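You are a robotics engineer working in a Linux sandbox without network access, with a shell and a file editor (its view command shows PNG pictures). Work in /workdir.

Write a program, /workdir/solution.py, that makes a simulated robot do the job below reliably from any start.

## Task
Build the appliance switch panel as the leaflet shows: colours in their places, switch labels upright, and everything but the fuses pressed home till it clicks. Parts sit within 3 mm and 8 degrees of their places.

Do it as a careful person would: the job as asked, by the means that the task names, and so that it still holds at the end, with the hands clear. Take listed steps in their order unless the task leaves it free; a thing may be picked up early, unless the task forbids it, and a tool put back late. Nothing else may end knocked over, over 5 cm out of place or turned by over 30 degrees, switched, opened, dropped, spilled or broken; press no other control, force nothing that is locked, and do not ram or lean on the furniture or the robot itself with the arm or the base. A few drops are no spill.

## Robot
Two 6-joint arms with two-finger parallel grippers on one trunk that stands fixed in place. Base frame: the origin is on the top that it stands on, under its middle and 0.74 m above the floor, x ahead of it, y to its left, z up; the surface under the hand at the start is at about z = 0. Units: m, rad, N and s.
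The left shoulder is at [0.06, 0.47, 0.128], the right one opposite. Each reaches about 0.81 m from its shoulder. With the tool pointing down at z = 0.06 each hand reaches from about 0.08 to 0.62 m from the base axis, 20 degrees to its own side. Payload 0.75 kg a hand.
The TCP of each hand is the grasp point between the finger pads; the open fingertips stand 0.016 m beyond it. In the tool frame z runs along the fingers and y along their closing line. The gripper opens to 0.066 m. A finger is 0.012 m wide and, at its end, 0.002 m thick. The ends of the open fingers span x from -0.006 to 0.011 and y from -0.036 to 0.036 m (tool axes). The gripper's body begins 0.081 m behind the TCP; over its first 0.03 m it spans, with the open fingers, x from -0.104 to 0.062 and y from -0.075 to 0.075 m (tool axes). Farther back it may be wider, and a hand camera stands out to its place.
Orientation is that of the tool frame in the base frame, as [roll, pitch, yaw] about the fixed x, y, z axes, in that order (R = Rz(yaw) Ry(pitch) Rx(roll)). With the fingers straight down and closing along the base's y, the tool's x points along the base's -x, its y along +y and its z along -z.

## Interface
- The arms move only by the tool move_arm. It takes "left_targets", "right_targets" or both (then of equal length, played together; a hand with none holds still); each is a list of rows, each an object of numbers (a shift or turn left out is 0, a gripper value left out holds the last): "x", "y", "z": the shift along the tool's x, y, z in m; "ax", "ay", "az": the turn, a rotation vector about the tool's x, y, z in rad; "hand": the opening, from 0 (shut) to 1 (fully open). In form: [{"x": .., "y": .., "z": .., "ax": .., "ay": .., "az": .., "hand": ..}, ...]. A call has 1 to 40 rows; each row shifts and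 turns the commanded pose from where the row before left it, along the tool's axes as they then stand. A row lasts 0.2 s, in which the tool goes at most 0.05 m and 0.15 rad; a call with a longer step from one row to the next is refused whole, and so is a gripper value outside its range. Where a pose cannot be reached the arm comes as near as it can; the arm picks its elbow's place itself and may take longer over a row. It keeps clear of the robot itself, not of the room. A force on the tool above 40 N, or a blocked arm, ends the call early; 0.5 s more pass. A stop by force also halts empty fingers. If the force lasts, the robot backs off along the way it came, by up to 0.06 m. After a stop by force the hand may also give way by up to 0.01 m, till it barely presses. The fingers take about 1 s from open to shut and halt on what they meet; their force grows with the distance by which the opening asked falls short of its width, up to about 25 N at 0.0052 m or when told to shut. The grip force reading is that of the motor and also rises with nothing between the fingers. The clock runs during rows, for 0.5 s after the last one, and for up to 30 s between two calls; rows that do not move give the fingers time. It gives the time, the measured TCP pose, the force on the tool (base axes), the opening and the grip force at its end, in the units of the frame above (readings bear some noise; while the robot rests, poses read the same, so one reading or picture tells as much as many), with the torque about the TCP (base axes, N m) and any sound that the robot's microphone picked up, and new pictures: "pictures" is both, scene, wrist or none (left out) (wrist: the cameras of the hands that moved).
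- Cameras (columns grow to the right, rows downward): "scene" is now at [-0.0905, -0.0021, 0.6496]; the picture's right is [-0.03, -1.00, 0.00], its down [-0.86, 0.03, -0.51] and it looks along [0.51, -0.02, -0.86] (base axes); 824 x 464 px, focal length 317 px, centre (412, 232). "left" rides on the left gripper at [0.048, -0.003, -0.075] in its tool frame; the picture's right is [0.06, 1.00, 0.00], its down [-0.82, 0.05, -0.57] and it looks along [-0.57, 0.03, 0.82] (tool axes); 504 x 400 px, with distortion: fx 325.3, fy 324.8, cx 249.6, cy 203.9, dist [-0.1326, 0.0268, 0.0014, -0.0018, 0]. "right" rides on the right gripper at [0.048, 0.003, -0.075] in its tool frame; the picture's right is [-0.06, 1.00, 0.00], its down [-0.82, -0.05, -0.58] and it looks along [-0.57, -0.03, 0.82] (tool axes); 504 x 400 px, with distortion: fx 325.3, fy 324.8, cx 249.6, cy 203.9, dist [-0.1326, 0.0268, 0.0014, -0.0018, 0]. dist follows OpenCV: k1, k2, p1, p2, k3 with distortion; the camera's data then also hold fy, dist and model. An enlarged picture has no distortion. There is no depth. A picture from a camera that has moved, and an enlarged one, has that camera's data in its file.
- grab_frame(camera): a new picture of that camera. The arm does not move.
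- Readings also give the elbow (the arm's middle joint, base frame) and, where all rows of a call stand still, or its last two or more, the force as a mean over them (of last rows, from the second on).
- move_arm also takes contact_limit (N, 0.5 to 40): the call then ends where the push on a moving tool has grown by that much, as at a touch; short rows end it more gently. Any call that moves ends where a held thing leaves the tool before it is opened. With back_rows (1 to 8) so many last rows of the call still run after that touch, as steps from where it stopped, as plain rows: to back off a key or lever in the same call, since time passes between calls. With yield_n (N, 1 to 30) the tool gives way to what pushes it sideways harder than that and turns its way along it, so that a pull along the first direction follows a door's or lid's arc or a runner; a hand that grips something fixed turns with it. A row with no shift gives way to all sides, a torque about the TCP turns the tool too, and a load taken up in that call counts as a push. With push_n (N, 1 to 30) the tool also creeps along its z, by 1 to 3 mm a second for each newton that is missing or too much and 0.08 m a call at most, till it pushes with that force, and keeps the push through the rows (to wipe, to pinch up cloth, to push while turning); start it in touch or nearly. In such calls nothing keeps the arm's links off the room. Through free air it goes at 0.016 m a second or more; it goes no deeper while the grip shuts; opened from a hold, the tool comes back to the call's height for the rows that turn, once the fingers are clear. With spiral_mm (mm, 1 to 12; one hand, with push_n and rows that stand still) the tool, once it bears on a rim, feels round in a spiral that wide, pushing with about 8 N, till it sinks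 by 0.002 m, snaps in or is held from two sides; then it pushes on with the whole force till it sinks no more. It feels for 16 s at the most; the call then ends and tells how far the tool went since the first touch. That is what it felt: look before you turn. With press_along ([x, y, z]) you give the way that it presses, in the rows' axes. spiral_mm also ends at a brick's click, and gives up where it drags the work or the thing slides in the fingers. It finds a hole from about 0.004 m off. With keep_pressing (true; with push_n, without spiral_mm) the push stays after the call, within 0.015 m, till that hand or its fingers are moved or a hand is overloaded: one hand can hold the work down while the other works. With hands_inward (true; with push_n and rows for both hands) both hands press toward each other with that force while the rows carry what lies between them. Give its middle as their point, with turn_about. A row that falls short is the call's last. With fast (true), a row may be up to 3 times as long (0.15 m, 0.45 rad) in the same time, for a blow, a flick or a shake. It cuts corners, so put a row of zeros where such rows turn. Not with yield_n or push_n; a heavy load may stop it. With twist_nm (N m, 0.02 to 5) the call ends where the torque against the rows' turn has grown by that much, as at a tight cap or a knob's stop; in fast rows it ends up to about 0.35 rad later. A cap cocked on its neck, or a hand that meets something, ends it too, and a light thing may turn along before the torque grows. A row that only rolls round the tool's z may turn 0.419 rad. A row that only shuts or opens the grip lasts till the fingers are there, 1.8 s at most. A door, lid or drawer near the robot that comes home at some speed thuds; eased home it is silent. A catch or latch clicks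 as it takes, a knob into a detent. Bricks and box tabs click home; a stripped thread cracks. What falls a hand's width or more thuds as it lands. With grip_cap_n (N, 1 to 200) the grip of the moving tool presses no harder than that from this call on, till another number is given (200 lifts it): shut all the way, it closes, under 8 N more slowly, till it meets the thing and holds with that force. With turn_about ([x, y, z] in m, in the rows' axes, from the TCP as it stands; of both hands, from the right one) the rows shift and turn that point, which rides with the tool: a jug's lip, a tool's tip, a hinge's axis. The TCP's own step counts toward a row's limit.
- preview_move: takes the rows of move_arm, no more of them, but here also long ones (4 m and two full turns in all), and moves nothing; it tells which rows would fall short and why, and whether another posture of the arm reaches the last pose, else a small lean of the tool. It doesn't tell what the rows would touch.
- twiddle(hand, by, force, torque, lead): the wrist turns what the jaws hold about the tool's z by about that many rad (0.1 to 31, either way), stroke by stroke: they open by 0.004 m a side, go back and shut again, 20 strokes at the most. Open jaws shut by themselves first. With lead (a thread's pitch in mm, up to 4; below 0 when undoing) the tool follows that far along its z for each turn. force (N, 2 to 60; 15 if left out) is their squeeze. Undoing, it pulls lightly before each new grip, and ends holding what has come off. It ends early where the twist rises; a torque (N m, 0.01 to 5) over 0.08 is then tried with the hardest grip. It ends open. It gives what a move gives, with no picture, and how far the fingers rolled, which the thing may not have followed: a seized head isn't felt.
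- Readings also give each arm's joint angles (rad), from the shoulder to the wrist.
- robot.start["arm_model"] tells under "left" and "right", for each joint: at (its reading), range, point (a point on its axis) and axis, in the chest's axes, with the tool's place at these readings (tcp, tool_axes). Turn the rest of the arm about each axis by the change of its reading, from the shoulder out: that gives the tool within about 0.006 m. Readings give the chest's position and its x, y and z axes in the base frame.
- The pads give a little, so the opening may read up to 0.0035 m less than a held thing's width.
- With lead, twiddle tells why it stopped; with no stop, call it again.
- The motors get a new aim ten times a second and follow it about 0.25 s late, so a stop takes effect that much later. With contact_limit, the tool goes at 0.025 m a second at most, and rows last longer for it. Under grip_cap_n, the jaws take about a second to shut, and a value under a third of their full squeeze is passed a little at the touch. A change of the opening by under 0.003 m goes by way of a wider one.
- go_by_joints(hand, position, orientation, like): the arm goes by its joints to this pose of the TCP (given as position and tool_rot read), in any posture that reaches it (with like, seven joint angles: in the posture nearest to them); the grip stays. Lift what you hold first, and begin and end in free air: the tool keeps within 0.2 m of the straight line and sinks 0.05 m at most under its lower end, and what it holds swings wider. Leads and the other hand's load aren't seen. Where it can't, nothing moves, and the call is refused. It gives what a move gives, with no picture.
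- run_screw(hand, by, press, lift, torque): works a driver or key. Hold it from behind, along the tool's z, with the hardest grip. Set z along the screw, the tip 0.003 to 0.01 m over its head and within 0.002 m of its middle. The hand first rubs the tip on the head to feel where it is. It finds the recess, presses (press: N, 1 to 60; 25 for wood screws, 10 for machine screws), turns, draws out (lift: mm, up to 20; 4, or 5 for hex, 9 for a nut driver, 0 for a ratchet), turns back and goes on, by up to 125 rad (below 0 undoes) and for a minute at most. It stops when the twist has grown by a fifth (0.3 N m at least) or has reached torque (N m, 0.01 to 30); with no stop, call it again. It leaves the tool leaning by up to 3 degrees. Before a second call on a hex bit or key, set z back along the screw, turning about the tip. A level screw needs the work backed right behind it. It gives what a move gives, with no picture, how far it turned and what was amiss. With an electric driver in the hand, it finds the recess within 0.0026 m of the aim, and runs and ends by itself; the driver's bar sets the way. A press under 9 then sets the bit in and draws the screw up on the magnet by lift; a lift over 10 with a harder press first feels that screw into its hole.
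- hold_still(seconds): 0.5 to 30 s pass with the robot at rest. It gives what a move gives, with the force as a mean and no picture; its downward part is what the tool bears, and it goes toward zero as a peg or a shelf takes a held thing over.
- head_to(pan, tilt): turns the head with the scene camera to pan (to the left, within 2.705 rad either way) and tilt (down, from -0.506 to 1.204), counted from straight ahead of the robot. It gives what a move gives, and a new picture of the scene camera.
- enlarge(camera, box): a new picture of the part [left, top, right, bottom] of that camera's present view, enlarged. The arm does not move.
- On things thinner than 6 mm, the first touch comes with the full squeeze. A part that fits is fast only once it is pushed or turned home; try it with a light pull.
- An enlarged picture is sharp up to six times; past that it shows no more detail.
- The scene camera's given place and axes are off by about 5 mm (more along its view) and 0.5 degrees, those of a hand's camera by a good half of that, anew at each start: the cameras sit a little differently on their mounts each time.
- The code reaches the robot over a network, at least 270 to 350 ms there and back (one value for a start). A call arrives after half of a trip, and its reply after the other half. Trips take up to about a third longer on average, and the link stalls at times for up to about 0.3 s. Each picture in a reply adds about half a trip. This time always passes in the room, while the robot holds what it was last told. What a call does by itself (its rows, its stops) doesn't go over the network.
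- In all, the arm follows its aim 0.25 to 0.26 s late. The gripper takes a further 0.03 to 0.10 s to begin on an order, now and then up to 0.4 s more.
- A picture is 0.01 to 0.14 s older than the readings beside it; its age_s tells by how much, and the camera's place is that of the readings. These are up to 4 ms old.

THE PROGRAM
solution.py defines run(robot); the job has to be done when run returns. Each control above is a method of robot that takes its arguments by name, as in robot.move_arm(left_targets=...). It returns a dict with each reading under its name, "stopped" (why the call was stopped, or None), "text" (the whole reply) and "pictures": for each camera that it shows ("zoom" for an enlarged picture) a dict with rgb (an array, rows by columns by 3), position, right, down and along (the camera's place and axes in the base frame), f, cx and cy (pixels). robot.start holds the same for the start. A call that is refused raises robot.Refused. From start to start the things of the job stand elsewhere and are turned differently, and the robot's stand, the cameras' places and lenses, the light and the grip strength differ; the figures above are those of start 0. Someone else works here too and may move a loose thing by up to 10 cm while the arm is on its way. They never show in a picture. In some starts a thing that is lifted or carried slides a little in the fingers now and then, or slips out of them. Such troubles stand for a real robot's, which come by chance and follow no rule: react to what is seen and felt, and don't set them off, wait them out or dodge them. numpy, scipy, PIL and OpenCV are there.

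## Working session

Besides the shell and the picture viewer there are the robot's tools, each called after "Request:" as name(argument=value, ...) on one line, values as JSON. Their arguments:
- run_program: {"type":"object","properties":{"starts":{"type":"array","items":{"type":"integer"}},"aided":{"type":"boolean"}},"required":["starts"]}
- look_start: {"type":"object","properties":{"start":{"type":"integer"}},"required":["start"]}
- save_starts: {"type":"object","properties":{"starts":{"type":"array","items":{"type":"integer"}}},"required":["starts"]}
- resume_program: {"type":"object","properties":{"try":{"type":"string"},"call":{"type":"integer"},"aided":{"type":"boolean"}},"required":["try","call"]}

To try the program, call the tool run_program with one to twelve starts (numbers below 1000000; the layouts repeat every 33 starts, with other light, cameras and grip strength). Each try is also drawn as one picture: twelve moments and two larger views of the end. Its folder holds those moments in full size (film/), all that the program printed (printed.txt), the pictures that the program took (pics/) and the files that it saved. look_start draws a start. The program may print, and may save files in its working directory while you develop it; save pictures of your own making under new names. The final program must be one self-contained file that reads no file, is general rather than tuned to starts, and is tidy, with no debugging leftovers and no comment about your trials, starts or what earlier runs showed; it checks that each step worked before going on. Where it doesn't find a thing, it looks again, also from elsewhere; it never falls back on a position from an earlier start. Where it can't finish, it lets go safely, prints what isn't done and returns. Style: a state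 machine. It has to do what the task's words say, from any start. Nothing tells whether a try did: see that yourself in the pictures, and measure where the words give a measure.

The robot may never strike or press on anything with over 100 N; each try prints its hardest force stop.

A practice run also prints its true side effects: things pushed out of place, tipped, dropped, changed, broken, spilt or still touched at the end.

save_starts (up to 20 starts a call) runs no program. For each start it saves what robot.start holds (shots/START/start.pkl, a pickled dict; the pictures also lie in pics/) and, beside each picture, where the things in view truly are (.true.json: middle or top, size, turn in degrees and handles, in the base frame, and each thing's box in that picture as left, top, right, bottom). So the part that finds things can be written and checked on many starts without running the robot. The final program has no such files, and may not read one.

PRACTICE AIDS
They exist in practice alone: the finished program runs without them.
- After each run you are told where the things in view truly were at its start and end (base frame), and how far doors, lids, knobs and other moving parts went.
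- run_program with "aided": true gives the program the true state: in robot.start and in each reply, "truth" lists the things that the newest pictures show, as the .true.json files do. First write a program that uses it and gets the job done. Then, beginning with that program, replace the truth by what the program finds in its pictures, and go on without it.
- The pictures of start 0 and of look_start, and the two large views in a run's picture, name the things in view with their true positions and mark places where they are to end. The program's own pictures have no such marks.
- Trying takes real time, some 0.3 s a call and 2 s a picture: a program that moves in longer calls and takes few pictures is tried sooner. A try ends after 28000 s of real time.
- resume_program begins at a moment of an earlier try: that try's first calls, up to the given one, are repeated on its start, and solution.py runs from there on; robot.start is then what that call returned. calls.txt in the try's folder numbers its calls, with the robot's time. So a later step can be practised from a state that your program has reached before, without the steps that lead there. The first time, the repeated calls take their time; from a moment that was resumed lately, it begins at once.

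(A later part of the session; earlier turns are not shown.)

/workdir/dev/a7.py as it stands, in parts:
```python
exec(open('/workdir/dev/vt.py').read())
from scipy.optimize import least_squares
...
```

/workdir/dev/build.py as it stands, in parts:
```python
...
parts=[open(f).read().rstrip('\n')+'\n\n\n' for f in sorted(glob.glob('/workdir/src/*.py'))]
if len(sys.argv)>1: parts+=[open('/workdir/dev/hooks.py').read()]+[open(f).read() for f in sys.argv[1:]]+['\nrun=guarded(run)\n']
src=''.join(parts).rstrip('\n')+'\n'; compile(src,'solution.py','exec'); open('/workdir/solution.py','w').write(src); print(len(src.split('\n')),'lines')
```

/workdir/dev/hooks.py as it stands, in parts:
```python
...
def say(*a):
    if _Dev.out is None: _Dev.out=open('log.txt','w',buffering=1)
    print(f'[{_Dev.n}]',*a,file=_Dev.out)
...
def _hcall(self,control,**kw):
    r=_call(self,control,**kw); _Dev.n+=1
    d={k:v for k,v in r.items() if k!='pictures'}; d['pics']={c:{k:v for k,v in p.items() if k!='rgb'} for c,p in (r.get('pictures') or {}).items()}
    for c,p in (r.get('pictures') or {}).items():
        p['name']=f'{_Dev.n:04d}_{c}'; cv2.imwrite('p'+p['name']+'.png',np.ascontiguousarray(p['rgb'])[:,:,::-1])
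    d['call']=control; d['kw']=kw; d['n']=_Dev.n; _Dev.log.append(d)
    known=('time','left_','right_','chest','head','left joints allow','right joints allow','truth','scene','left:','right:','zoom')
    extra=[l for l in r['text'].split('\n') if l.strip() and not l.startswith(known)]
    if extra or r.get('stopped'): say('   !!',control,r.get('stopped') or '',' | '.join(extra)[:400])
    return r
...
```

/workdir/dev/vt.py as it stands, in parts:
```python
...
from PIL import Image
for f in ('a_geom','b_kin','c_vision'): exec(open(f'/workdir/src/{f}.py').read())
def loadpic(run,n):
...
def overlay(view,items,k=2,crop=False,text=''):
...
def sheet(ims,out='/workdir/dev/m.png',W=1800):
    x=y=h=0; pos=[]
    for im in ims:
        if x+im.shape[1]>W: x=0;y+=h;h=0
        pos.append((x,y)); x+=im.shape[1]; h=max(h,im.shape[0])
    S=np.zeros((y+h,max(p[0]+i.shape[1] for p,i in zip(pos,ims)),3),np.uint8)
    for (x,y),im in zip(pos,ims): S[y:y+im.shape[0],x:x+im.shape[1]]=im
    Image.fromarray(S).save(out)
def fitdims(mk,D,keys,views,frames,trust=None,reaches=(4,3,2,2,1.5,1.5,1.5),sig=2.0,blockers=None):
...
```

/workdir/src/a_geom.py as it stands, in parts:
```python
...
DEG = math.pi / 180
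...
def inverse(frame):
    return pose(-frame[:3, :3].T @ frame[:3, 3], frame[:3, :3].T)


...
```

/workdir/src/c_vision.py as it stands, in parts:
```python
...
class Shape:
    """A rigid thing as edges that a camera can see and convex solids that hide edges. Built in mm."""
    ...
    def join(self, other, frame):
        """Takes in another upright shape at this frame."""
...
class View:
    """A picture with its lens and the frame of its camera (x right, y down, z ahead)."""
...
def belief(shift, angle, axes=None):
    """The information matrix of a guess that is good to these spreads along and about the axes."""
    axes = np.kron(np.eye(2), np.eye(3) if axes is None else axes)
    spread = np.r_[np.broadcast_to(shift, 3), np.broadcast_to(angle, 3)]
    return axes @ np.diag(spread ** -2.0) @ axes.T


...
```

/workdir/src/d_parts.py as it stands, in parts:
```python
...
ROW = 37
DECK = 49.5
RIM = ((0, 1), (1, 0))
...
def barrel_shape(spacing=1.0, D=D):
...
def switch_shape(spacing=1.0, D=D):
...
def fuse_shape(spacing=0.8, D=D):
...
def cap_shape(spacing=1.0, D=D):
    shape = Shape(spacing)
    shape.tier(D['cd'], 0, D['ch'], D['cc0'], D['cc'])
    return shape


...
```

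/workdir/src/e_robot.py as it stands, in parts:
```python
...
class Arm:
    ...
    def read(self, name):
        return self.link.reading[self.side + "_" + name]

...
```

```bash
cd /workdir && ls runs/007_start0 | grep -v '^p0' ; cut -c1-260 runs/007_start0/log.txt
```

```text
calls.txt
film
film.png
fits.pkl
log.pkl
log.txt
pics
printed.txt
solution.py
[4]    !! enlarge  3.50 times; it has an f, cx and cy of its own
[4] housing 0.9191132149024553 0.8924928822836835 [330.72   1.87  49.56  -0.    -0.     0.01   0.     2.49   3.89  -0.27  -0.08   0.05]
[5] fingers left 0.99 [ 0.8   0.1   0.24 -0.05 -0.01 -0.01]
[6] fingers left 0.98 [ 0.8   0.08  0.25 -0.06 -0.01 -0.03]
[7] fingers left 0.97 [ 0.81  0.08  0.26 -0.06 -0.01 -0.03]
[8] panel left 0.81 2.71938478915946 err [ 3.5   4.05  2.48 -0.1   1.49  1.57] H [334.73  -1.74  49.62  -0.     0.    -0.13]
[9] panel left 0.9 0.7312301211040273 err [-1.85  0.4  -0.38  0.14  0.08  0.17] H [335.93  -2.7   49.63  -0.     0.    -0.21]
[10] panel left 0.9 2.0135482073153277 err [-1.85 -2.61 -0.48 -0.15 -0.29  0.02] H [337.79  -1.21  49.62  -0.     0.    -0.31]
[11] panel left 0.9 0.6302385126088618 err [ 0.11 -0.22 -0.04 -0.13 -0.02 -0.05] H [338.03  -1.31  49.64  -0.     0.    -0.32]
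[12] panel left 0.85 2.210552386104581 err [ 0.25  0.26  0.66 -0.04  0.23 -0.09] H [338.04  -1.65  49.62  -0.     0.    -0.32]
[13] panel left 0.88 0.3730994623930434 err [ 0.11  0.19  0.21 -0.08  0.06 -0.03] H [338.02  -1.59  49.6   -0.     0.    -0.32]
[14] panel left 0.81 2.3634019735065745 err [-0.2  -0.24  0.99  0.09  0.09  0.02] H [338.04  -1.48  49.72  -0.     0.    -0.32]
[15] panel left 0.88 0.19530508219453302 err [-0.08 -0.05  0.03 -0.01  0.09 -0.01] H [338.09  -1.49  49.72  -0.     0.    -0.32]
[17] fingers right 0.99 [-0.56  0.25  2.73  0.05  0.02  0.04]
[18] fingers right 0.99 [-0.57  0.29  2.75  0.07  0.03  0.06]
[19] fingers right 0.98 [-0.57  0.3   2.75  0.07  0.03  0.06]
[20] panel right 0.85 3.5826206271929824 err [-0.98 -4.76 -0.15 -1.68 -0.39  2.04] H [341.21   0.44  49.8   -0.     0.     0.03]
[21] panel right 0.92 0.5519191779220144 err [-0.37 -0.72 -0.05 -0.08  0.04 -0.14] H [341.52   0.69  49.89  -0.     0.     0.06]
[22] panel right 0.91 0.321674378542718 err [-0.51  0.25 -0.02  0.07  0.02 -0.06] H [342.23   1.14  49.92  -0.     0.     0.14]
[23] panel right 0.9 1.019641689900567 err [ 0.36  0.02  0.13  0.1  -0.15  0.01] H [342.41   1.18  49.9   -0.     0.     0.17]
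[24] panel right 0.86 0.9907503765309489 err [ 0.1  -0.3   0.06 -0.02  0.21 -0.03] H [342.54   1.28  49.87  -0.     0.     0.18]
[25] panel right 0.86 0.594656280515603 err [ 0.31 -0.36  0.19 -0.   -0.02 -0.07] H [342.51   1.28  49.87  -0.     0.     0.17]
[26] panel right 0.87 1.008737694125948 err [-0.13  0.13  0.39  0.    0.19 -0.04] H [342.64   1.22  49.87  -0.     0.     0.22]
[27] panel right 0.9 0.3263355867121174 err [-0.17 -0.23  0.01 -0.02  0.05 -0.04] H [342.63   1.23  49.88  -0.     0.     0.22]
[28] cal [-0.21  0.31  0.57  1.15 -0.89  0.84] [ 0.   -0.37 -0.81  1.17 -2.58  0.  ] [ 1.11  0.14  0.39 -0.03 -0.2  -0.01]
[28] cal [-0.26  0.09  0.43  0.91 -1.41  1.49] [ 0.   -0.24 -0.17 -0.09 -2.14  0.  ] [-0.4   0.32  2.84  0.08 -0.08  0.08]
[30]    !! enlarge  2.62 times; it has an f, cx and cy of its own
[30] closeup 0.72 [ 1.03  0.09  0.41 -0.09  0.18 -0.  ]
[32]    !! enlarge  2.62 times; it has an f, cx and cy of its own
[32] closeup 0.64 [-1.68 -1.11  2.02 -0.07 -0.19  0.  ]
[33]    !! move_arm  right hand out of reach, approached as far as the arm can: row 16 (row 16: the arm would meet the robot's body; short by 0.007 m and 0.0 rad)
[34]    !! enlarge  2.62 times; it has an f, cx and cy of its own
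[34] closeup 0.7 [-3.08 -1.91  1.28  0.01 -0.28  0.  ]
[36]    !! enlarge  2.62 times; it has an f, cx and cy of its own
[36] closeup 0.81 [ 2.87  0.04 -2.99 -0.37 -0.58 -0.03]
[38]    !! enlarge  2.62 times; it has an f, cx and cy of its own
[38] closeup 0.71 [ 2.18  0.35 -2.21 -0.32 -0.01 -0.  ]
[40]    !! enlarge  2.63 times; it has an f, cx and cy of its own
[40] closeup 0.73 [ 1.51  0.46 -2.01  0.25 -0.01 -0.  ]
[43]    !! enlarge  2.63 times; it has an f, cx and cy of its own
[43] closeup 0.8 [ 0.94  2.11 -2.87  0.05 -0.34 -0.01]
[45]    !! enlarge  2.63 times; it has an f, cx and cy of its own
[45] closeup 0.75 [ 1.7   1.69 -3.72 -0.01 -0.59 -0.01]
[47]    !! enlarge  2.63 times; it has an f, cx and cy of its own
[47] closeup 0.7 [ 1.52  1.45 -3.98  0.01  0.01  0.  ]
[49]    !! enlarge  2.61 times; it has an f, cx and cy of its own
[49] closeup 0.72 [ 0.76  2.05 -3.03  0.37 -0.08  0.48]
[51]    !! enlarge  2.63 times; it has an f, cx and cy of its own
[51] closeup 0.72 [ 0.06  1.56 -2.52  0.19  0.21  0.44]
[53]    !! enlarge  2.63 times; it has an f, cx and cy of its own
[53] closeup 0.7 [ 1.27  1.31 -3.53  0.44 -0.43  0.3 ]
[56]    !! enlarge  2.63 times; it has an f, cx and cy of its own
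[56] closeup 0.78 [ 1.08  1.79 -2.9  -0.32 -0.12  0.4 ]
[58]    !! enlarge  2.64 times; it has an f, cx and cy of its own
[58] closeup 0.78 [ 0.34  1.88 -3.43 -0.28 -0.14  0.45]
[60]    !! enlarge  2.63 times; it has an f, cx and cy of its own
[60] closeup 0.68 [-0.35  2.03 -3.29  0.11  0.32  0.62]
[61] part 0.91 [ 1.19  1.47 -2.75  0.17  0.2   0.03] tool err [ 1.   -0.8   0.63  0.18 -0.29 -0.8 ]
[62] part 0.88 [-0.09  0.36 -0.04 -0.01  0.13  0.05] tool err [ 0.72  0.99  0.6  -0.31 -0.43  0.13]
[63] at grasp [ 0.25 -0.71  0.46 -0.15  0.1   0.08] [0.5, 0.3, 2.6]
[64] at grasp [ 0.14  0.47 -1.11  0.35 -0.    0.1 ] [0.0, 0.5, 2.0]
[65] at grasp [ 0.15  0.76  0.09  0.24 -0.12  0.12] [1.5, -2.2, -1.6]
[66] grip 0.0457 24.7
[67] held 0.82 404 moved [-0.61  0.38 -0.26  0.1  -0.47  0.01]
[68] held 0.82 403 moved [ 0.03  0.01 -0.16  0.01  0.21  0.  ]
[68]   panel 0.99 99 0.8 REL [ 0.58 -0.44 40.28 -0.24 -0.12  0.17] F [0.1, -2.2, 2.7]
[69] hover 0.01 tool err [ 0.44 -0.01 -1.41  0.16  0.13 -0.11]
[69] held 0.82 403 moved [ 0.01  0.02 -0.05 -0.12  0.07  0.01]
[69]   panel 0.95 136 1.2 REL [-0.12  0.01 19.74  0.35 -0.19  0.08] F [-1.3, 0.9, -0.1]
[70] hover 0.005 tool err [ 0.62  0.83 -0.77  0.12  0.09  0.01]
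[70] held 0.83 405 moved [-0.06 -0.04  0.12  0.14 -0.05  0.01]
[70]   panel 0.95 131 1.0 REL [ 0.54  0.69 14.79  0.05  0.23 -0.04] F [1.4, -3.1, 2.1]
[71] hover 0.003 tool err [-0.05  0.52 -0.21  0.17 -0.   -0.13]
[71] held 0.84 405 moved [ 0.01 -0.01 -0.02  0.06  0.01 -0.01]
[71]   panel 0.96 143 0.9 REL [ 0.07  0.64 14.07  0.16  0.14 -0.09] F [1.1, -1.3, 2.1]
[72] hover 0.002 tool err [-0.66  0.27 -0.24  0.21  0.25  0.  ]
[72] held 0.83 405 moved [-0.    0.    0.01 -0.01 -0.    0.  ]
[72]   panel 0.96 150 1.0 REL [-1.05  0.39 12.74  0.27  0.21 -0.08] F [-1.5, 1.6, 0.5]
[73] down 0.0073 tool err [ 0.44 -1.23  2.05 -0.29 -0.48 -0.21]
[73] held 0.84 405 moved [ 0.02 -0.   -0.02 -0.01  0.01 -0.  ]
[73]   panel 0.94 145 0.9 REL [ 0.73 -1.7   9.38 -0.38 -0.52 -0.11] F [0.4, -2.0, 1.7]
[74] down 0.0037 tool err [ 0.44 -1.61  4.13 -0.69 -0.6  -0.21]
[74] held 0.87 405 moved [ 0.09  0.   -0.04 -0.03  0.78  0.  ]
[74]   panel 0.94 140 1.0 REL [ 0.78 -1.94  7.6   0.04 -0.63 -0.12] F [2.0, -1.7, 14.5]
[75] down 0.0 tool err [ 0.44 -1.47  7.85 -0.86 -0.32 -0.03]
[75] held 0.86 405 moved [ 0.09  0.01 -0.04 -0.03  0.94  0.01]
[75]   panel 0.95 140 0.8 REL [ 0.71 -1.87  7.61  0.05 -0.33 -0.01] F [-1.8, 1.8, 10.0]
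[76]    !! move_arm  heard: snap
[76] push 4 tool err [-0.59  0.52  0.01 -0.01  0.15 -0.  ] mean [1.6, -5.34, 14.36]
[76] held 0.89 405 moved [ 0.01  0.   -0.32 -0.02  0.13  0.03]
[76]   panel 0.94 159 0.8 REL [-0.39  0.31  0.21  0.03  0.09  0.02] F [3.1, -5.8, 15.8]
[77] push 8 tool err [-0.58  0.54 -0.   -0.01  0.15 -0.  ] mean [1.46, -3.9, 17.04]
[77] held 0.89 405 moved [ 0.01  0.   -0.33 -0.04  0.13  0.03]
[77]   panel 0.94 159 1.0 REL [-0.38  0.29  0.22  0.05  0.04  0.02] F [1.1, -3.0, 16.9]
[78] push 12 tool err [-0.57  0.55  0.   -0.01  0.03  0.01] mean [2.58, -5.91, 14.82]
[78] held 0.89 404 moved [ 0.01  0.02 -0.35 -0.03  0.11  0.02]
[78]   panel 0.94 159 0.5 REL [-0.4   0.3   0.23  0.04  0.01  0.01] F [2.4, -5.6, 15.2]
[79] push 16 tool err [-0.57  0.46 -0.1   0.23 -0.08 -0.14] mean [2.63, -8.99, 19.01]
[79] held 0.89 404 moved [-0.04 -0.   -0.41  0.17 -0.03 -0.1 ]
[79]   panel 0.94 159 0.9 REL [-0.39  0.27  0.21  0.06  0.06  0.03] F [1.6, -8.7, 19.5]
[80]    !! move_arm stopped in row 3 (left hand): the force on the tool passed its limit at 50 N (the readings are from after the stop); the commanded pose is now the measured one stops so far: 1, the hardest at 50 N | stopped in row 3 (left hand): the force o
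[80] push 20 tool err [-0.46  1.18 -1.01  0.23 -0.08 -0.15] mean [8.06, -14.02, 39.99]
[80] held 0.9 407 moved [-0.61 -0.02 -1.13  0.06 -0.05 -0.11]
[80]   panel 0.94 156 0.4 REL [-0.39  0.28  0.22  0.04  0.01  0.03] F [0.3, 0.9, 2.6]
[81]    !! move_arm  stops so far: 1, the hardest at 50 N
[82]    !! move_arm  stops so far: 1, the hardest at 50 N
[83]    !! move_arm  stops so far: 1, the hardest at 50 N
[83] switch yoke clicked False
[84]    !! move_arm  stops so far: 1, the hardest at 50 N
[84] part 0.94 [ 0.84  2.61 -2.7   0.25  0.02  0.12] tool err [-2.41  1.37 -2.6  -0.76  0.46  0.19]
[85]    !! move_arm  stops so far: 1, the hardest at 50 N
[85] part 0.92 [ 0.08 -0.19 -0.1   0.21  0.04  0.02] tool err [ 0.44  0.29 -1.55  0.02 -0.22  0.06]
[86]    !! move_arm  stops so far: 1, the hardest at 50 N
[86] at grasp [ 0.34 -0.71  0.59  0.18 -0.2   0.01] [0.1, -0.6, 2.5]
[87]    !! move_arm  stops so far: 1, the hardest at 50 N
[87] at grasp [-0.8  -1.76 -0.85 -0.16  0.19 -0.06] [-0.9, 0.1, 0.5]
[88]    !! move_arm  stops so far: 1, the hardest at 50 N
[88] at grasp [ 0.23 -0.38  1.86 -0.15 -0.1  -0.12] [3.9, -3.9, -0.7]
[89]    !! move_arm  stops so far: 1, the hardest at 50 N
[89] grip 0.0455 25.1
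[90]    !! move_arm  stops so far: 1, the hardest at 50 N
[90] held 0.83 322 moved [ 0.49  0.36  0.04  0.08  0.19 -0.02]
[91]    !! move_arm  stops so far: 1, the hardest at 50 N
[91] held 0.8 322 moved [ 0.09 -0.02 -0.11  0.06  0.12 -0.03]
[91]   panel 0.95 266 1.0 REL [ 2.9   1.43 39.88  0.23 -0.48  0.8 ] F [0.7, -1.2, 1.7]
[92]    !! move_arm  stops so far: 1, the hardest at 50 N
[92] hover 0.01 tool err [-0.72 -1.28 -1.51  0.11  0.02  0.01]
[92] held 0.84 322 moved [-0.01  0.03  0.01 -0.06 -0.01  0.02]
[92]   panel 0.94 263 0.9 REL [-0.49 -1.17 18.99  0.22 -0.11  0.02] F [1.6, -2.6, 1.8]
[93]    !! move_arm  stops so far: 1, the hardest at 50 N
[93] hover 0.005 tool err [ 0.73  0.21  1.41  0.11 -0.04  0.06]
[93] held 0.84 322 moved [-0.01  0.    0.01 -0.01 -0.01  0.02]
[93]   panel 0.94 221 0.9 REL [ 0.83  0.04 17.6   0.16 -0.05 -0.03] F [4.5, -5.4, -1.0]
[94]    !! move_arm  stops so far: 1, the hardest at 50 N
[94] hover 0.003 tool err [ 0.11  0.07 -0.55 -0.12  0.23 -0.04]
[94] held 0.84 322 moved [ 0.    0.01  0.01 -0.02  0.   -0.02]
[94]   panel 0.94 237 0.8 REL [-0.24  0.02 13.31 -0.17  0.23  0.06] F [5.4, -9.0, 0.0]
[95]    !! move_arm  stops so far: 1, the hardest at 50 N
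[95] hover 0.002 tool err [ 0.36 -0.2  -0.4  -0.16 -0.05 -0.01]
[95] held 0.85 322 moved [-0.01  0.    0.   -0.06 -0.01 -0.  ]
[95]   panel 0.95 226 1.1 REL [ 0.84 -0.22 12.78 -0.19 -0.09  0.05] F [-5.1, 6.2, -1.1]
[96]    !! move_arm  stops so far: 1, the hardest at 50 N
[96] down 0.0073 tool err [ 0.22  0.41 -0.75 -0.08 -0.2   0.17]
[96] held 0.86 322 moved [-0.01 -0.    0.01  0.04 -0.01  0.03]
[96]   panel 0.94 211 1.1 REL [ 0.36  0.17  6.8  -0.08 -0.14  0.05] F [1.5, -1.4, 1.2]
[97]    !! move_arm  stops so far: 1, the hardest at 50 N
[97] down 0.0037 tool err [-0.12  0.14  1.43  0.04 -0.13 -0.01]
[97] held 0.86 322 moved [-0.   -0.    0.01  0.05 -0.01  0.03]
[97]   panel 0.93 207 0.8 REL [ 0.06  0.22  5.08  0.08 -0.13 -0.13] F [1.7, 0.8, 1.0]
[98]    !! move_arm  stops so far: 1, the hardest at 50 N
[98] down 0.0 tool err [ 0.17  0.39  0.77  0.04 -0.13 -0.03]
[98] held 0.88 322 moved [-0.02  0.    0.02  0.03 -0.03  0.04]
[98]   panel 0.9 212 0.7 REL [ 0.06  0.08  0.95  0.11 -0.14 -0.14] F [-1.1, 2.2, 2.9]
[99]    !! move_arm  heard: snap | stops so far: 1, the hardest at 50 N
[99] push 4 tool err [-0.09  0.41 -0.03  0.1  -0.01 -0.04] mean [-4.41, 6.76, 4.47]
[99] held 0.9 322 moved [-0.02 -0.01  0.02  0.07 -0.07  0.03]
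[99]   panel 0.9 218 1.0 REL [ 0.13  0.14  0.    0.13  0.01 -0.14] F [-5.5, 6.8, 3.9]
[100]    !! move_arm  stops so far: 1, the hardest at 50 N
[100] push 8 tool err [-0.22  0.33 -0.12  0.11 -0.01 -0.04] mean [3.76, -3.98, 19.07]
[100] held 0.89 322 moved [-0.01 -0.   -0.01  0.02 -0.07  0.03]
[100]   panel 0.9 218 1.0 REL [ 0.14  0.15  0.    0.12 -0.06 -0.14] F [4.3, -4.1, 19.3]
[101]    !! move_arm  stops so far: 1, the hardest at 50 N
[101] push 12 tool err [-0.23  0.35 -0.32  0.11 -0.06 -0.14] mean [1.35, -1.87, 19.59]
[101] held 0.9 322 moved [-0.1   0.   -0.19  0.1  -0.1  -0.03]
[101]   panel 0.9 218 1.0 REL [ 0.12  0.1  -0.    0.11 -0.04 -0.14] F [1.8, -2.2, 19.6]
[102]    !! move_arm  stops so far: 1, the hardest at 50 N
[102] push 16 tool err [-0.25  1.1  -3.82  0.51  0.17 -0.18] mean [4.03, -5.68, 28.74]
[102] held 0.91 326 moved [-1.67  0.06 -3.33 -0.1  -0.5  -0.05]
[102]   panel 0.86 205 1.0 REL [ 0.11  0.1   0.    0.08 -0.01 -0.12] F [3.0, -6.5, 32.0]
[103]    !! move_arm stopped in row 3 (left hand): the force on the tool passed its limit at 40 N (the readings are from after the stop); the commanded pose is now the measured one heard: pop | stops so far: 2, the hardest at 50 N | stopped in row 3 (left hand
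[103] push 20 tool err [-0.26  1.93 -3.29 -0.06 -0.23  0.16] mean [20.45, -28.4, 17.2]
[103] held 0.91 327 moved [-1.69  0.04 -3.32 -0.11 -0.01 -0.  ]
[103]   panel 0.91 205 0.5 REL [-0.06  0.34  0.18 -0.09 -0.46  0.12] F [3.3, -2.5, 0.3]
[104]    !! move_arm  stops so far: 2, the hardest at 50 N
[105]    !! move_arm  stops so far: 2, the hardest at 50 N
[106]    !! move_arm  stops so far: 2, the hardest at 50 N
[106] fuse yoke clicked False
[107]    !! move_arm  stops so far: 2, the hardest at 50 N
[107] part 0.84 [ 0.    2.14 -2.7  -0.03 -0.2   0.33] tool err [-1.28 -1.11 -5.83 -1.17  0.99  0.  ]
[108]    !! move_arm  stops so far: 2, the hardest at 50 N
[108] part 0.81 [-0.01 -0.24  0.04  0.11 -0.09  0.14] tool err [ 0.59 -1.93  0.12 -0.32  0.2  -0.26]
[109]    !! move_arm  stops so far: 2, the hardest at 50 N
[109] at grasp [ 0.46 -0.13 -0.91  0.06 -0.04  0.01] [1.2, -0.1, 1.8]
[110]    !! move_arm  stops so far: 2, the hardest at 50 N
[110] at grasp [ 0.48 -0.32  1.38 -0.2  -0.42 -0.01] [4.1, -0.4, -2.5]
[111]    !! move_arm  stops so far: 2, the hardest at 50 N
[111] at grasp [-0.11  0.56  0.11  0.26 -0.2  -0.06] [-2.4, 0.5, 0.9]
[112]    !! move_arm  stops so far: 2, the hardest at 50 N
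[112] grip 0.031 25.1
[113]    !! move_arm  stops so far: 2, the hardest at 50 N
[113] held 0.72 565 moved [ 0.18  0.69  0.14  0.52 -0.49  0.1 ]
[114]    !! move_arm  stops so far: 2, the hardest at 50 N
[115]    !! move_arm  stops so far: 2, the hardest at 50 N
[115] held 0.71 565 moved [ 0.33  0.29 -0.54 -0.38  0.47  0.02]
[115]   panel 0.84 715 7.1 REL [ 1.78  1.03 53.18  0.19 -0.82  0.68] F [0.0, -1.7, 1.9]
[116]    !! move_arm  stops so far: 2, the hardest at 50 N
[116] hover 0.01 tool err [ 1.11 -0.85  2.77 -0.09 -0.19  0.02]
[116] held 0.73 565 moved [-0.19  0.18  0.47 -0.36  0.06 -0.13]
[116]   panel 0.82 713 8.7 REL [ 1.46 -1.24 34.28 -0.17  0.15  0.2 ] F [0.5, -2.2, 1.9]
[117]    !! move_arm  stops so far: 2, the hardest at 50 N
[117] hover 0.005 tool err [ 0.62  0.88 -3.72  0.11  0.2   0.14]
[117] held 0.73 565 moved [-0.1  -0.24  0.05  0.3  -0.1   0.18]
[117]   panel 0.8 679 6.5 REL [ 0.97  0.74 23.18  0.09 -0.19 -0.05] F [4.7, -8.8, 0.5]
[118]    !! move_arm  stops so far: 2, the hardest at 50 N
[118] hover 0.003 tool err [-0.58  0.04  1.1   0.06 -0.16 -0.17]
[118] held 0.73 565 moved [ 0.05  0.   -0.11 -0.01 -0.02 -0.03]
[118]   panel 0.81 686 6.7 REL [-0.3  -0.31 26.13  0.04 -0.22 -0.06] F [-0.6, 1.1, -2.0]
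[119]    !! move_arm  stops so far: 2, the hardest at 50 N
[119] hover 0.002 tool err [-0.24 -0.67  0.45 -0.18  0.13  0.01]
[119] held 0.75 569 moved [ 0.77  0.06 -0.69 -0.01  0.58  0.  ]
[119]   panel 0.8 662 3.3 REL [-0.18 -1.71 25.69 -0.81  0.07  0.  ] F [-1.3, 1.4, -0.9]
[120]    !! move_arm  stops so far: 2, the hardest at 50 N
[120] down 0.0147 tool err [ 0.17 -0.47  0.46 -0.17 -0.13 -0.  ]
[120] held 0.72 569 moved [-0.6  -0.35  0.63  0.4  -0.35  0.21]
[120]   panel 0.79 637 5.5 REL [ 0.46 -0.2  14.17  0.16 -0.47 -0.16] F [1.2, -1.6, 1.2]
[121]    !! move_arm  stops so far: 2, the hardest at 50 N
[121] down 0.0073 tool err [-0.27 -0.3   1.66 -0.28 -0.12  0.02]
[121] held 0.67 569 moved [ 0.15 -0.03 -0.13  0.04  0.12  0.11]
[121]   panel 0.77 623 3.7 REL [-0.07 -0.61  9.15 -0.41 -0.14 -0.07] F [2.5, -1.4, 2.3]
[122]    !! move_arm  stops so far: 2, the hardest at 50 N
[122] down 0.0 tool err [-0.3  -0.43  1.87  0.19 -0.05 -0.28]
[122] held 0.64 565 moved [-0.94  0.    0.77 -0.13 -0.8  -0.24]
[122]   panel 0.73 611 4.5 REL [-0.19  0.65  0.83  0.92  0.19 -0.08] F [1.4, -0.8, 2.9]
[123]    !! move_arm  heard: snap, pop | stops so far: 2, the hardest at 50 N
[123] push 4 tool err [-0.   -0.39  0.54  0.02  0.02 -0.07] mean [5.29, -10.29, 4.03]
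[123] held 0.69 565 moved [-0.9  -0.09  0.91 -0.01 -0.61 -0.27]
[123]   panel 0.69 620 2.5 REL [ 0.05  0.4  -0.45  0.5   0.08  0.15] F [4.7, -9.4, 2.5]
[124]    !! move_arm  stops so far: 2, the hardest at 50 N
[124] push 8 tool err [-0.1  -0.18  0.43 -0.38 -0.1  -0.19] mean [7.23, -15.35, 6.29]
[124] held 0.69 565 moved [-1.04 -0.05  0.82 -0.12 -0.94 -0.19]
[124]   panel 0.69 621 4.6 REL [ 0.01  0.46 -0.44  0.52  0.1   0.08] F [7.6, -15.5, 6.3]
[125]    !! move_arm  stops so far: 2, the hardest at 50 N
[125] push 12 tool err [-0.19 -0.27  0.32 -0.37 -0.21 -0.18] mean [3.54, -8.45, 13.96]
[125] held 0.69 565 moved [-1.05 -0.16  0.76  0.01 -1.01 -0.14]
[125]   panel 0.69 621 4.2 REL [ 0.13  0.49 -0.42  0.59 -0.11  0.02] F [4.1, -8.9, 15.4]
[126]    !! move_arm  stops so far: 2, the hardest at 50 N
[126] push 16 tool err [-0.28 -0.27  0.22 -0.19 -0.36 -0.29] mean [1.07, -5.19, 16.98]
[126] held 0.7 565 moved [-1.03 -0.05  0.72 -0.21 -0.98 -0.24]
[126]   panel 0.68 611 4.4 REL [ 0.18  0.58 -0.48  0.72 -0.15  0.06] F [0.6, -4.3, 17.4]
[127]    !! move_arm  stops so far: 2, the hardest at 50 N
[127] push 20 tool err [-0.26 -0.27  0.12 -0.19 -0.48 -0.28] mean [6.68, -13.7, 27.67]
[127] held 0.69 565 moved [-0.97 -0.04  0.68 -0.27 -0.89 -0.27]
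[127]   panel 0.67 610 4.2 REL [ 0.17  0.56 -0.48  0.65 -0.15  0.08] F [7.3, -14.4, 28.1]
[128]    !! move_arm stopped in row 3 (left hand): the force on the tool passed its limit at 40 N (the readings are from after the stop); the commanded pose is now the measured one stops so far: 3, the hardest at 50 N | stopped in row 3 (left hand): the force 
[128] push 25 tool err [ 0.06  0.05 -0.   -0.25 -0.3  -0.06] mean [8.81, -19.04, 31.44]
[128] held 0.7 564 moved [-0.86 -0.07  0.3  -0.22 -1.04 -0.1 ]
[128]   panel 0.68 617 3.5 REL [ 0.11  0.53 -0.47  0.65 -0.02  0.04] F [1.7, -4.0, 1.6]
[129]    !! move_arm  stops so far: 3, the hardest at 50 N
[130]    !! move_arm  stops so far: 3, the hardest at 50 N
[131]    !! move_arm  stops so far: 3, the hardest at 50 N
[131] green washer switch clicked False
[132]    !! move_arm  stops so far: 3, the hardest at 50 N
[132] part 0.8 [ 0.05  2.26 -3.13  0.02 -0.2   1.46] tool err [ 0.7  -1.11 -4.59 -1.05  1.45  0.1 ]
[133]    !! move_arm  stops so far: 3, the hardest at 50 N
[133] part 0.8 [-0.29 -0.13 -0.29  0.05 -0.18  0.04] tool err [ 0.81 -1.5  -0.22 -0.07  0.32  0.17]
[134]    !! move_arm  stops so far: 3, the hardest at 50 N
[134] at grasp [-0.69 -0.7   1.22 -0.08 -0.18 -0.53] [0.9, -0.7, 3.0]
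[135]    !! move_arm  stops so far: 3, the hardest at 50 N
[135] at grasp [ 0.37 -0.03 -0.66  0.03 -0.19  0.16] [-3.7, 1.4, 1.5]
[136]    !! move_arm  stops so far: 3, the hardest at 50 N
[136] grip 0.0249 25.0
[137]    !! move_arm  stops so far: 3, the hardest at 50 N
[137] held 0.73 387 moved [-0.4   1.18 -0.08 -0.56  0.98  0.1 ]
[138]    !! move_arm  stops so far: 3, the hardest at 50 N
[138] held 0.76 385 moved [ 0.31 -0.11 -0.21  0.13  0.46 -0.03]
[138]   panel 0.84 995 2.3 REL [ 0.72  3.44 57.23  1.01 -1.04  1.52] F [1.7, -1.7, 1.6]
[139]    !! move_arm  stops so far: 3, the hardest at 50 N
[139] hover 0.01 tool err [-0.02  0.01 -0.63 -0.08 -0.1   0.17]
[139] held 0.8 385 moved [ 0.07 -0.01  0.03  0.01  0.15 -0.  ]
[139]   panel 0.81 833 10.7 REL [ 0.07 -0.44 30.88  0.31  0.18  0.18] F [0.4, -1.5, 2.7]
[140]    !! move_arm  stops so far: 3, the hardest at 50 N
[140] hover 0.005 tool err [ 0.26 -0.03 -0.69 -0.08  0.24 -0.23]
[140] held 0.79 385 moved [ 0.02 -0.03 -0.14  0.04 -0.09 -0.01]
[140]   panel 0.8 808 10.8 REL [ 0.32 -0.06 26.24 -0.16  0.27 -0.28] F [4.6, -5.6, 0.6]
[141]    !! move_arm  stops so far: 3, the hardest at 50 N
[141] hover 0.003 tool err [ 0.25  0.11  0.13 -0.14 -0.06 -0.38]
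[141] held 0.8 386 moved [ 0.01 -0.02 -0.03  0.05 -0.   -0.01]
[141]   panel 0.8 795 10.3 REL [ 0.64 -0.19 25.38 -0.15 -0.   -0.38] F [4.8, -5.5, 1.2]
[142]    !! move_arm  stops so far: 3, the hardest at 50 N
[142] hover 0.002 tool err [-0.49  0.35  1.57  0.13  0.01  0.09]
[142] held 0.79 385 moved [ 0.    0.06  0.01 -0.09  0.02  0.02]
[142]   panel 0.8 798 10.3 REL [-0.16  0.22 25.4   0.18 -0.12  0.09] F [-0.3, 0.9, -1.5]
[143]    !! move_arm  stops so far: 3, the hardest at 50 N
[143] down 0.0147 tool err [ 0.56 -1.5   0.17  0.13  0.    0.05]
[143] held 0.68 385 moved [-0.47 -0.33 -0.18  0.61 -0.47 -0.12]
[143]   panel 0.79 718 7.6 REL [ 0.16 -2.02 15.23 -0.53  0.65  0.08] F [0.8, -1.4, 1.9]
[144]    !! move_arm  stops so far: 3, the hardest at 50 N
[144] down 0.0073 tool err [-0.02 -0.84  0.79  0.13  0.02  0.04]
[144] held 0.69 382 moved [ 0.82 -0.12 -0.21  0.27  2.35 -0.07]
[144]   panel 0.78 650 6.2 REL [-0.1   0.13  8.24  2.35  0.25  0.01] F [1.0, -1.2, 2.1]
[145]    !! move_arm  stops so far: 3, the hardest at 50 N
[145] down 0.0 tool err [-0.3   0.04 -0.19  0.03 -0.09 -0.08]
[145] held 0.72 383 moved [ 0.03 -0.17 -0.14  0.29  0.56 -0.06]
[145]   panel 0.8 605 21.6 REL [ 0.04 -0.04  0.37  1.03 -0.1  -0.2 ] F [0.9, -1.2, 4.3]
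[146]    !! move_arm  heard: snap | stops so far: 3, the hardest at 50 N
[146] push 4 tool err [-0.12  0.04 -1.32  0.04  0.02 -0.1 ] mean [-1.14, 0.64, 4.59]
[146] held 0.72 386 moved [-0.68 -0.27 -0.    0.58 -0.98 -0.11]
[146]   panel 0.82 602 10.2 REL [-0.07 -0.6  -0.32 -0.72  0.14 -0.22] F [-1.5, 0.4, 4.3]
[147]    !! move_arm  stops so far: 3, the hardest at 50 N
[147] push 8 tool err [-0.23  1.16 -1.74  0.22  0.03 -0.16] mean [3.32, -5.07, 3.96]
[147] held 0.71 379 moved [-1.73 -0.12 -0.17  0.35 -1.08 -0.06]
[147]   panel 0.83 596 10.9 REL [ 0.03 -0.54 -0.3  -0.63 -0.08 -0.33] F [3.5, -6.0, 3.8]
[148]    !! move_arm  heard: snap | stops so far: 3, the hardest at 50 N
[148] push 12 tool err [-0.45  2.07 -2.64  0.45  0.15 -0.06] mean [5.51, -7.3, 7.9]
[148] held 0.7 376 moved [-2.77 -0.09 -0.53  0.26 -0.56 -0.05]
[148]   panel 0.88 590 2.2 REL [-0.   -0.39 -0.27 -0.42 -0.07 -0.21] F [4.5, -7.1, 10.3]
[149]    !! move_arm  stops so far: 3, the hardest at 50 N
[149] push 16 tool err [-0.55  2.35 -2.73  0.45  0.15 -0.06] mean [10.8, -12.79, 10.72]
[149] held 0.72 376 moved [-3.06 -0.08 -0.61  0.28 -0.63 -0.05]
[149]   panel 0.88 589 2.0 REL [-0.04 -0.41 -0.24 -0.47 -0.03 -0.2 ] F [10.5, -14.5, 10.3]
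[150]    !! move_arm  stops so far: 3, the hardest at 50 N
[150] push 20 tool err [-0.44  2.92 -2.7   0.45  0.03  0.13] mean [16.03, -19.85, 22.31]
[150] held 0.72 378 moved [-3.44 -0.14 -0.62  0.44 -0.51 -0.09]
[150]   panel 0.87 591 1.7 REL [-0.09 -0.3  -0.27 -0.29  0.08 -0.03] F [17.6, -21.0, 23.6]
[151]    !! move_arm  stops so far: 3, the hardest at 50 N
[151] push 25 tool err [-0.56  2.9  -2.78  0.34 -0.08  0.04] mean [12.07, -14.81, 33.47]
[151] held 0.7 378 moved [-3.5  -0.07 -0.6   0.36 -0.45 -0.07]
[151]   panel 0.87 590 1.2 REL [ 0.06 -0.37 -0.32 -0.33 -0.16 -0.01] F [11.4, -14.0, 34.9]
[152]    !! move_arm stopped in row 2 (left hand): the force on the tool passed its limit at 41 N (the readings are from after the stop); the commanded pose is now the measured one stops so far: 4, the hardest at 50 N | stopped in row 2 (left hand): the force 
[152] push 30 tool err [-0.45  2.97 -2.36  0.34 -0.19  0.18] mean None
[152] held 0.7 377 moved [-3.09 -0.16 -0.54  0.56  0.25 -0.12]
[152]   panel 0.87 592 1.1 REL [ 0.04 -0.   -0.27  0.28 -0.06  0.02] F [-1.7, 2.1, 4.9]
[153]    !! move_arm  stops so far: 4, the hardest at 50 N
[154]    !! move_arm  stops so far: 4, the hardest at 50 N
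[155]    !! move_arm  stops so far: 4, the hardest at 50 N
[155] orange fuse barrel clicked False
[156]    !! move_arm  stops so far: 4, the hardest at 50 N
```

```bash
cd /workdir
python3 - <<'E'
s=open('/workdir/dev/hooks.py').read()
s=s.replace("'right:','zoom')","'right:','zoom','stops so far')").replace("if extra or r.get('stopped'): say('   !!',control,r.get('stopped') or '',' | '.join(extra)[:400])","if extra and control!='enlarge': say('   !!',' | '.join(extra)[:200])")
open('/workdir/dev/hooks.py','w').write(s)
s=open('/workdir/dev/vt.py').read()
s=s.replace("for f in ('a_geom','b_kin','c_vision'): exec(open(f'/workdir/src/{f}.py').read())","for f in sorted(glob.glob('/workdir/src/*.py')): exec(open(f).read())")
s+='''
def rundir(run): return sorted(glob.glob(f'/workdir/runs/{run}*'))[0]
def unflat(o):
    if isinstance(o,tuple) and len(o)==2 and isinstance(o[0],str) and o[0]=='SHAPE':
        s=Shape(1); s.__dict__.update(o[1]); return s
    if isinstance(o,(list,tuple)): return type(o)(unflat(x) for x in o)
    if isinstance(o,dict): return {k:unflat(v) for k,v in o.items()}
    return o
def loadfits(run):
    d=rundir(run); F=unflat(pickle.load(open(d+'/fits.pkl','rb')))
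    for f in F: f['dir']=d
    return F
def pview(d,name,meta,frame):
    p=dict(meta); p['rgb']=np.array(Image.open(f'{d}/p{name}.png').convert('RGB')); v=View(p,frame); v.name=name; return v
def fitview(f,i=0): return pview(f['dir'],*f['views'][i])
def fitblockers(f):
    a=f['a']; return f['k'].get('blockers',a[3] if len(a)>3 else ())
def showfits(F,ns,k=1,crop=False,W=2020):
    ims=[]
    for n in ns:
        fs=[f for f in F if f['n']==n]
        for name in dict.fromkeys(f['views'][0][0] for f in fs):
            g=[f for f in fs if f['views'][0][0]==name]; v=fitview(g[0]); items=[]
            for f in g:
                to=v.frame@inverse(f['views'][0][2]); items.append((f['shape'],to@f['frame'],[(s,to@p,m) for s,p,m in fitblockers(f)]))
            ims.append(overlay(v,items,k,crop,f"{n} "+' '.join('%.2f'%f['share'] for f in g)))
    sheet(ims,W=W)
def showpics(run,ns,k=1,W=2020):
    ims=[]
    for n in ns:
        for f in sorted(glob.glob(f'{rundir(run)}/p{n:04d}_*.png')):
            im=cv2.resize(np.array(Image.open(f).convert('RGB')),None,fx=k,fy=k,interpolation=cv2.INTER_CUBIC); im=(255*(im/255.)**0.8).astype(np.uint8)
            cv2.putText(im,str(n),(3,14),0,.5,(255,255,0),1,cv2.LINE_AA); ims.append(im)
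    sheet(ims,W=W)
'''
open('/workdir/dev/vt.py','w').write(s)
E
cat > dev/sf.py <<'E'
exec(open('/workdir/dev/vt.py').read())
# sf.py RUN mode(p=pics,f=fits,c=cropped fits) scale n...
run,mode,k=sys.argv[1],sys.argv[2],float(sys.argv[3]); ns=[int(a) for a in sys.argv[4:]]
showpics(run,ns,k) if mode=='p' else showfits(loadfits(run),ns,k,mode=='c')
E
python3 dev/sf.py 007 p 1 62 72 95 106 108 119 123 133 136 142 146 155
```

```text
(no output)
```

View /workdir/dev/m.png

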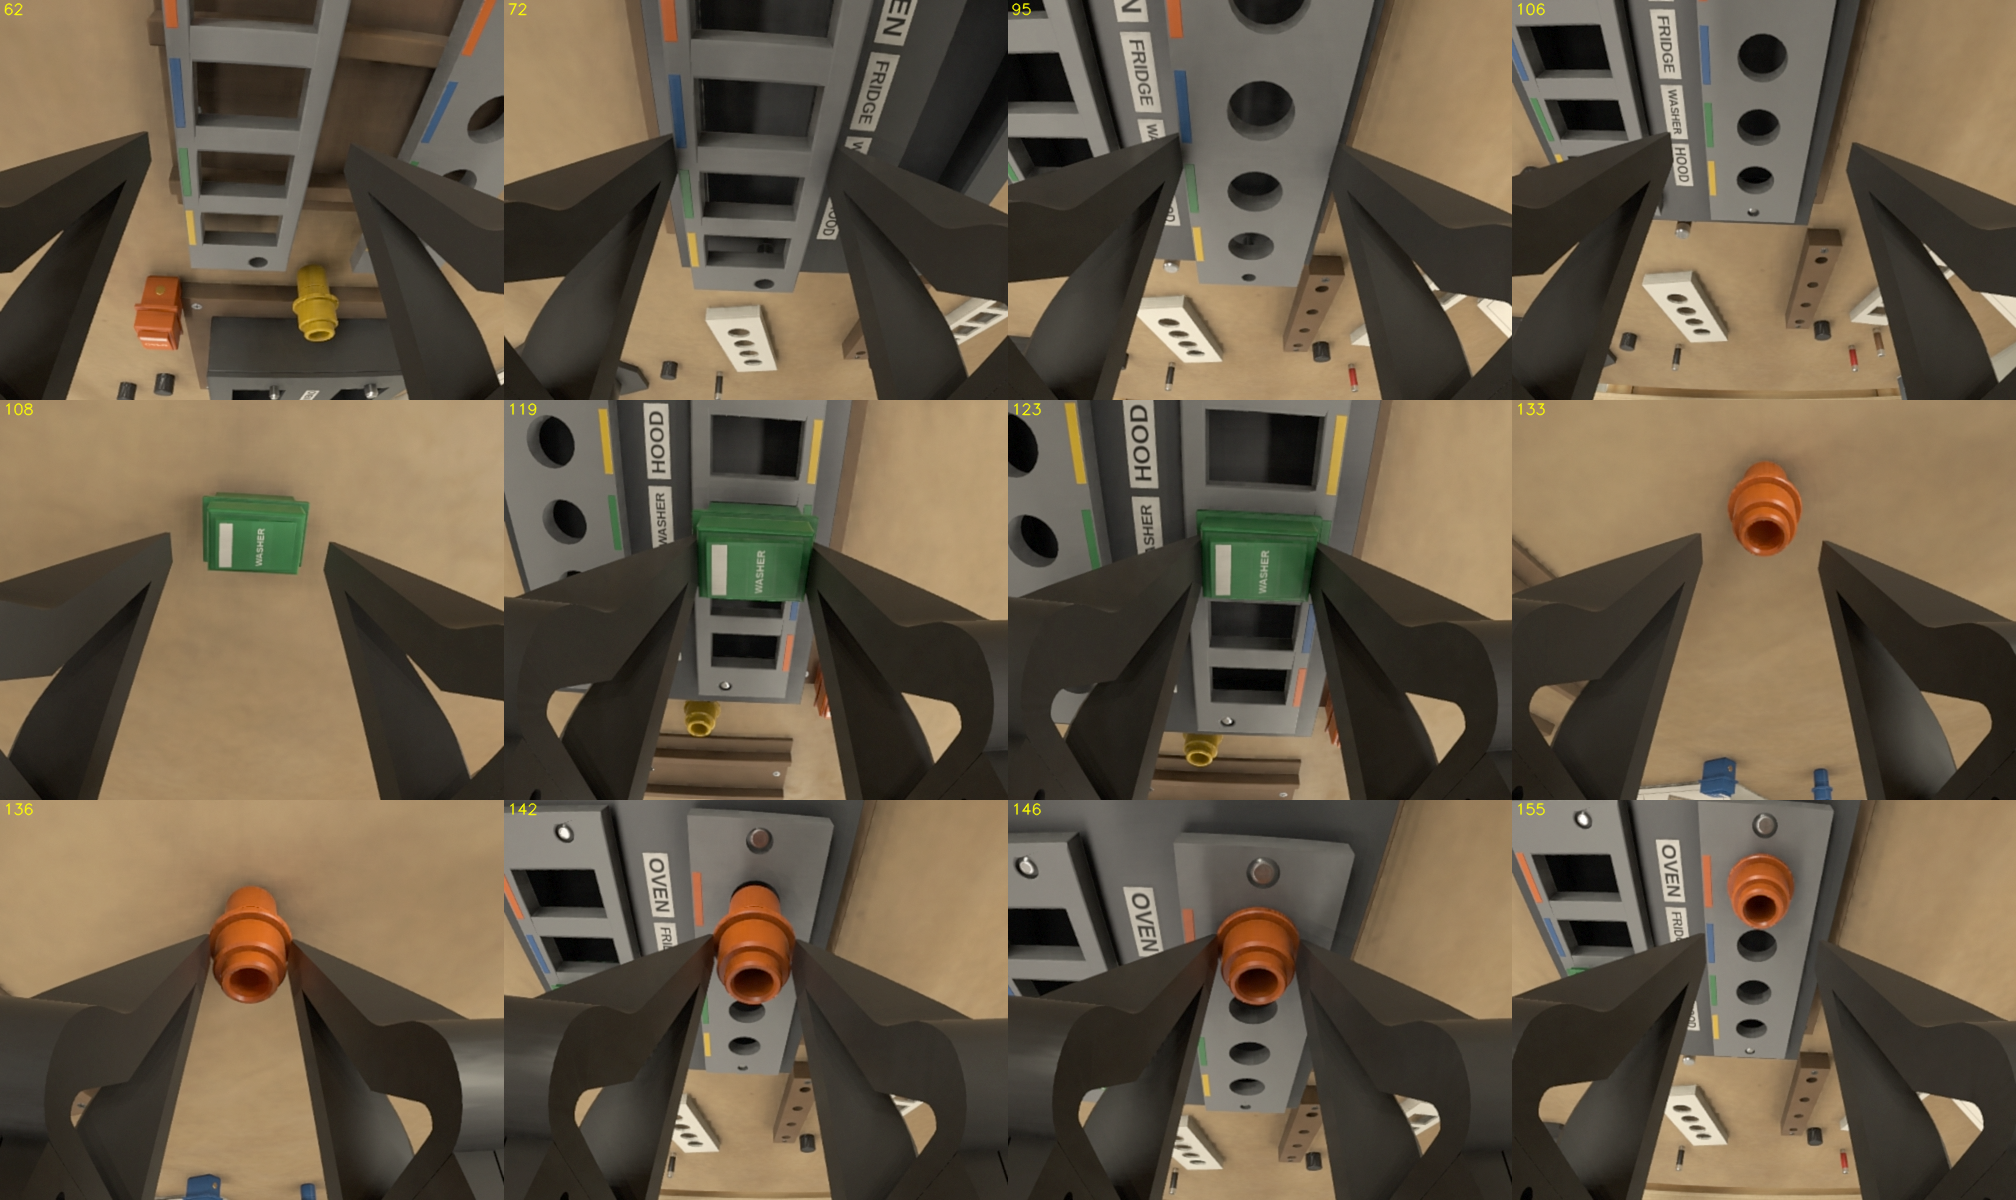

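```bash
cd /workdir && sed -i 's/^DECK = 49.5/DECK = 52/' src/d_parts.py && cat > dev/f3.py <<'E'
exec(open('/workdir/dev/vt.py').read())
F=loadfits('007'); ims=[]
for mk,keys,ns in [(lambda D:barrel_shape(.7,D),'bstem bc0 bz1 bz2 bc1 bcol bz3 bc2 bneck bz4 bc3 bbore bc4',(43,45,47)),
  (lambda D:switch_shape(.7,D),'sx sy sc0 sz1 sz2 sc1 sbx sby sz3 sc2 rx ry rz rt barx bary baro',(49,51,53,56,58,60)),
  (lambda D:fuse_shape(.6,D),'fd f1 f2 fbody fc',(30,32,34)),(lambda D:cap_shape(.7,D),'ch cc cc0',(36,38,40))]:
    fs=[f for f in F if f['n'] in ns]; Vs=[fitview(f) for f in fs]
    D2,fr=fitdims(mk,D,keys.split(),Vs,[f['frame'] for f in fs],trust=belief(.002,.5*DEG),reaches=(5,4,3,3,2,2,2),blockers=[fitblockers(f) for f in fs])
    print([round(f[2,3]*1e3,1) for f in fr])
    ims+=[overlay(V,[(mk(D2),f,fitblockers(g))],1.8,True) for V,f,g in list(zip(Vs,fr,fs))[1:]]
sheet(ims,W=2020)
E
python3 dev/f3.py
```

```text
bstem=17.97(0.05)  bc0=2.81(0.42)  bz1=23.34(0.41)  bz2=25.61(0.41)  bc1=0.40(0.04)  bcol=21.01(0.04)  bz3=37.48(0.41)  bc2=0.83(0.03)  bneck=16.01(0.04)  bz4=42.53(0.41)  bc3=0.73(0.03)  bbore=10.86(1.79)  bc4=0.83(0.89)  rms [0.3  0.42 0.5 ]
[np.float64(-4.3), np.float64(-4.8), np.float64(-4.9)]
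sx=32.29(0.04)  sy=20.01(0.03)  sc0=-0.00(0.03)  sz1=21.54(0.05)  sz2=23.50(0.05)  sc1=-0.01(0.02)  sbx=32.39(0.03)  sby=22.15(0.02)  sz3=34.54(0.06)  sc2=0.57(0.02)  rx=26.28(0.03)  ry=16.98(0.02)  rz=37.67(0.05)  rt=5.73(0.09)  barx=4.09(0.02)  bary=15.13(0.03)  baro=9.67(0.01)  rms [0.39 0.35 0.4  0.37 0.3  0.35]
[np.float64(-4.1), np.float64(-3.1), np.float64(-3.3), np.float64(-3.3), np.float64(-3.6), np.float64(-3.3)]
fd=10.02(0.06)  f1=7.67(0.07)  f2=31.15(0.05)  fbody=10.09(0.05)  fc=0.85(0.03)  rms [0.54 0.28 0.27]
[np.float64(-1.5), np.float64(-0.3), np.float64(-0.8)]
ch=20.54(0.25)  cc=1.04(0.03)  cc0=0.05(0.26)  rms [0.39 0.42 0.41]
[np.float64(-3.7), np.float64(-4.2), np.float64(-3.9)]
```

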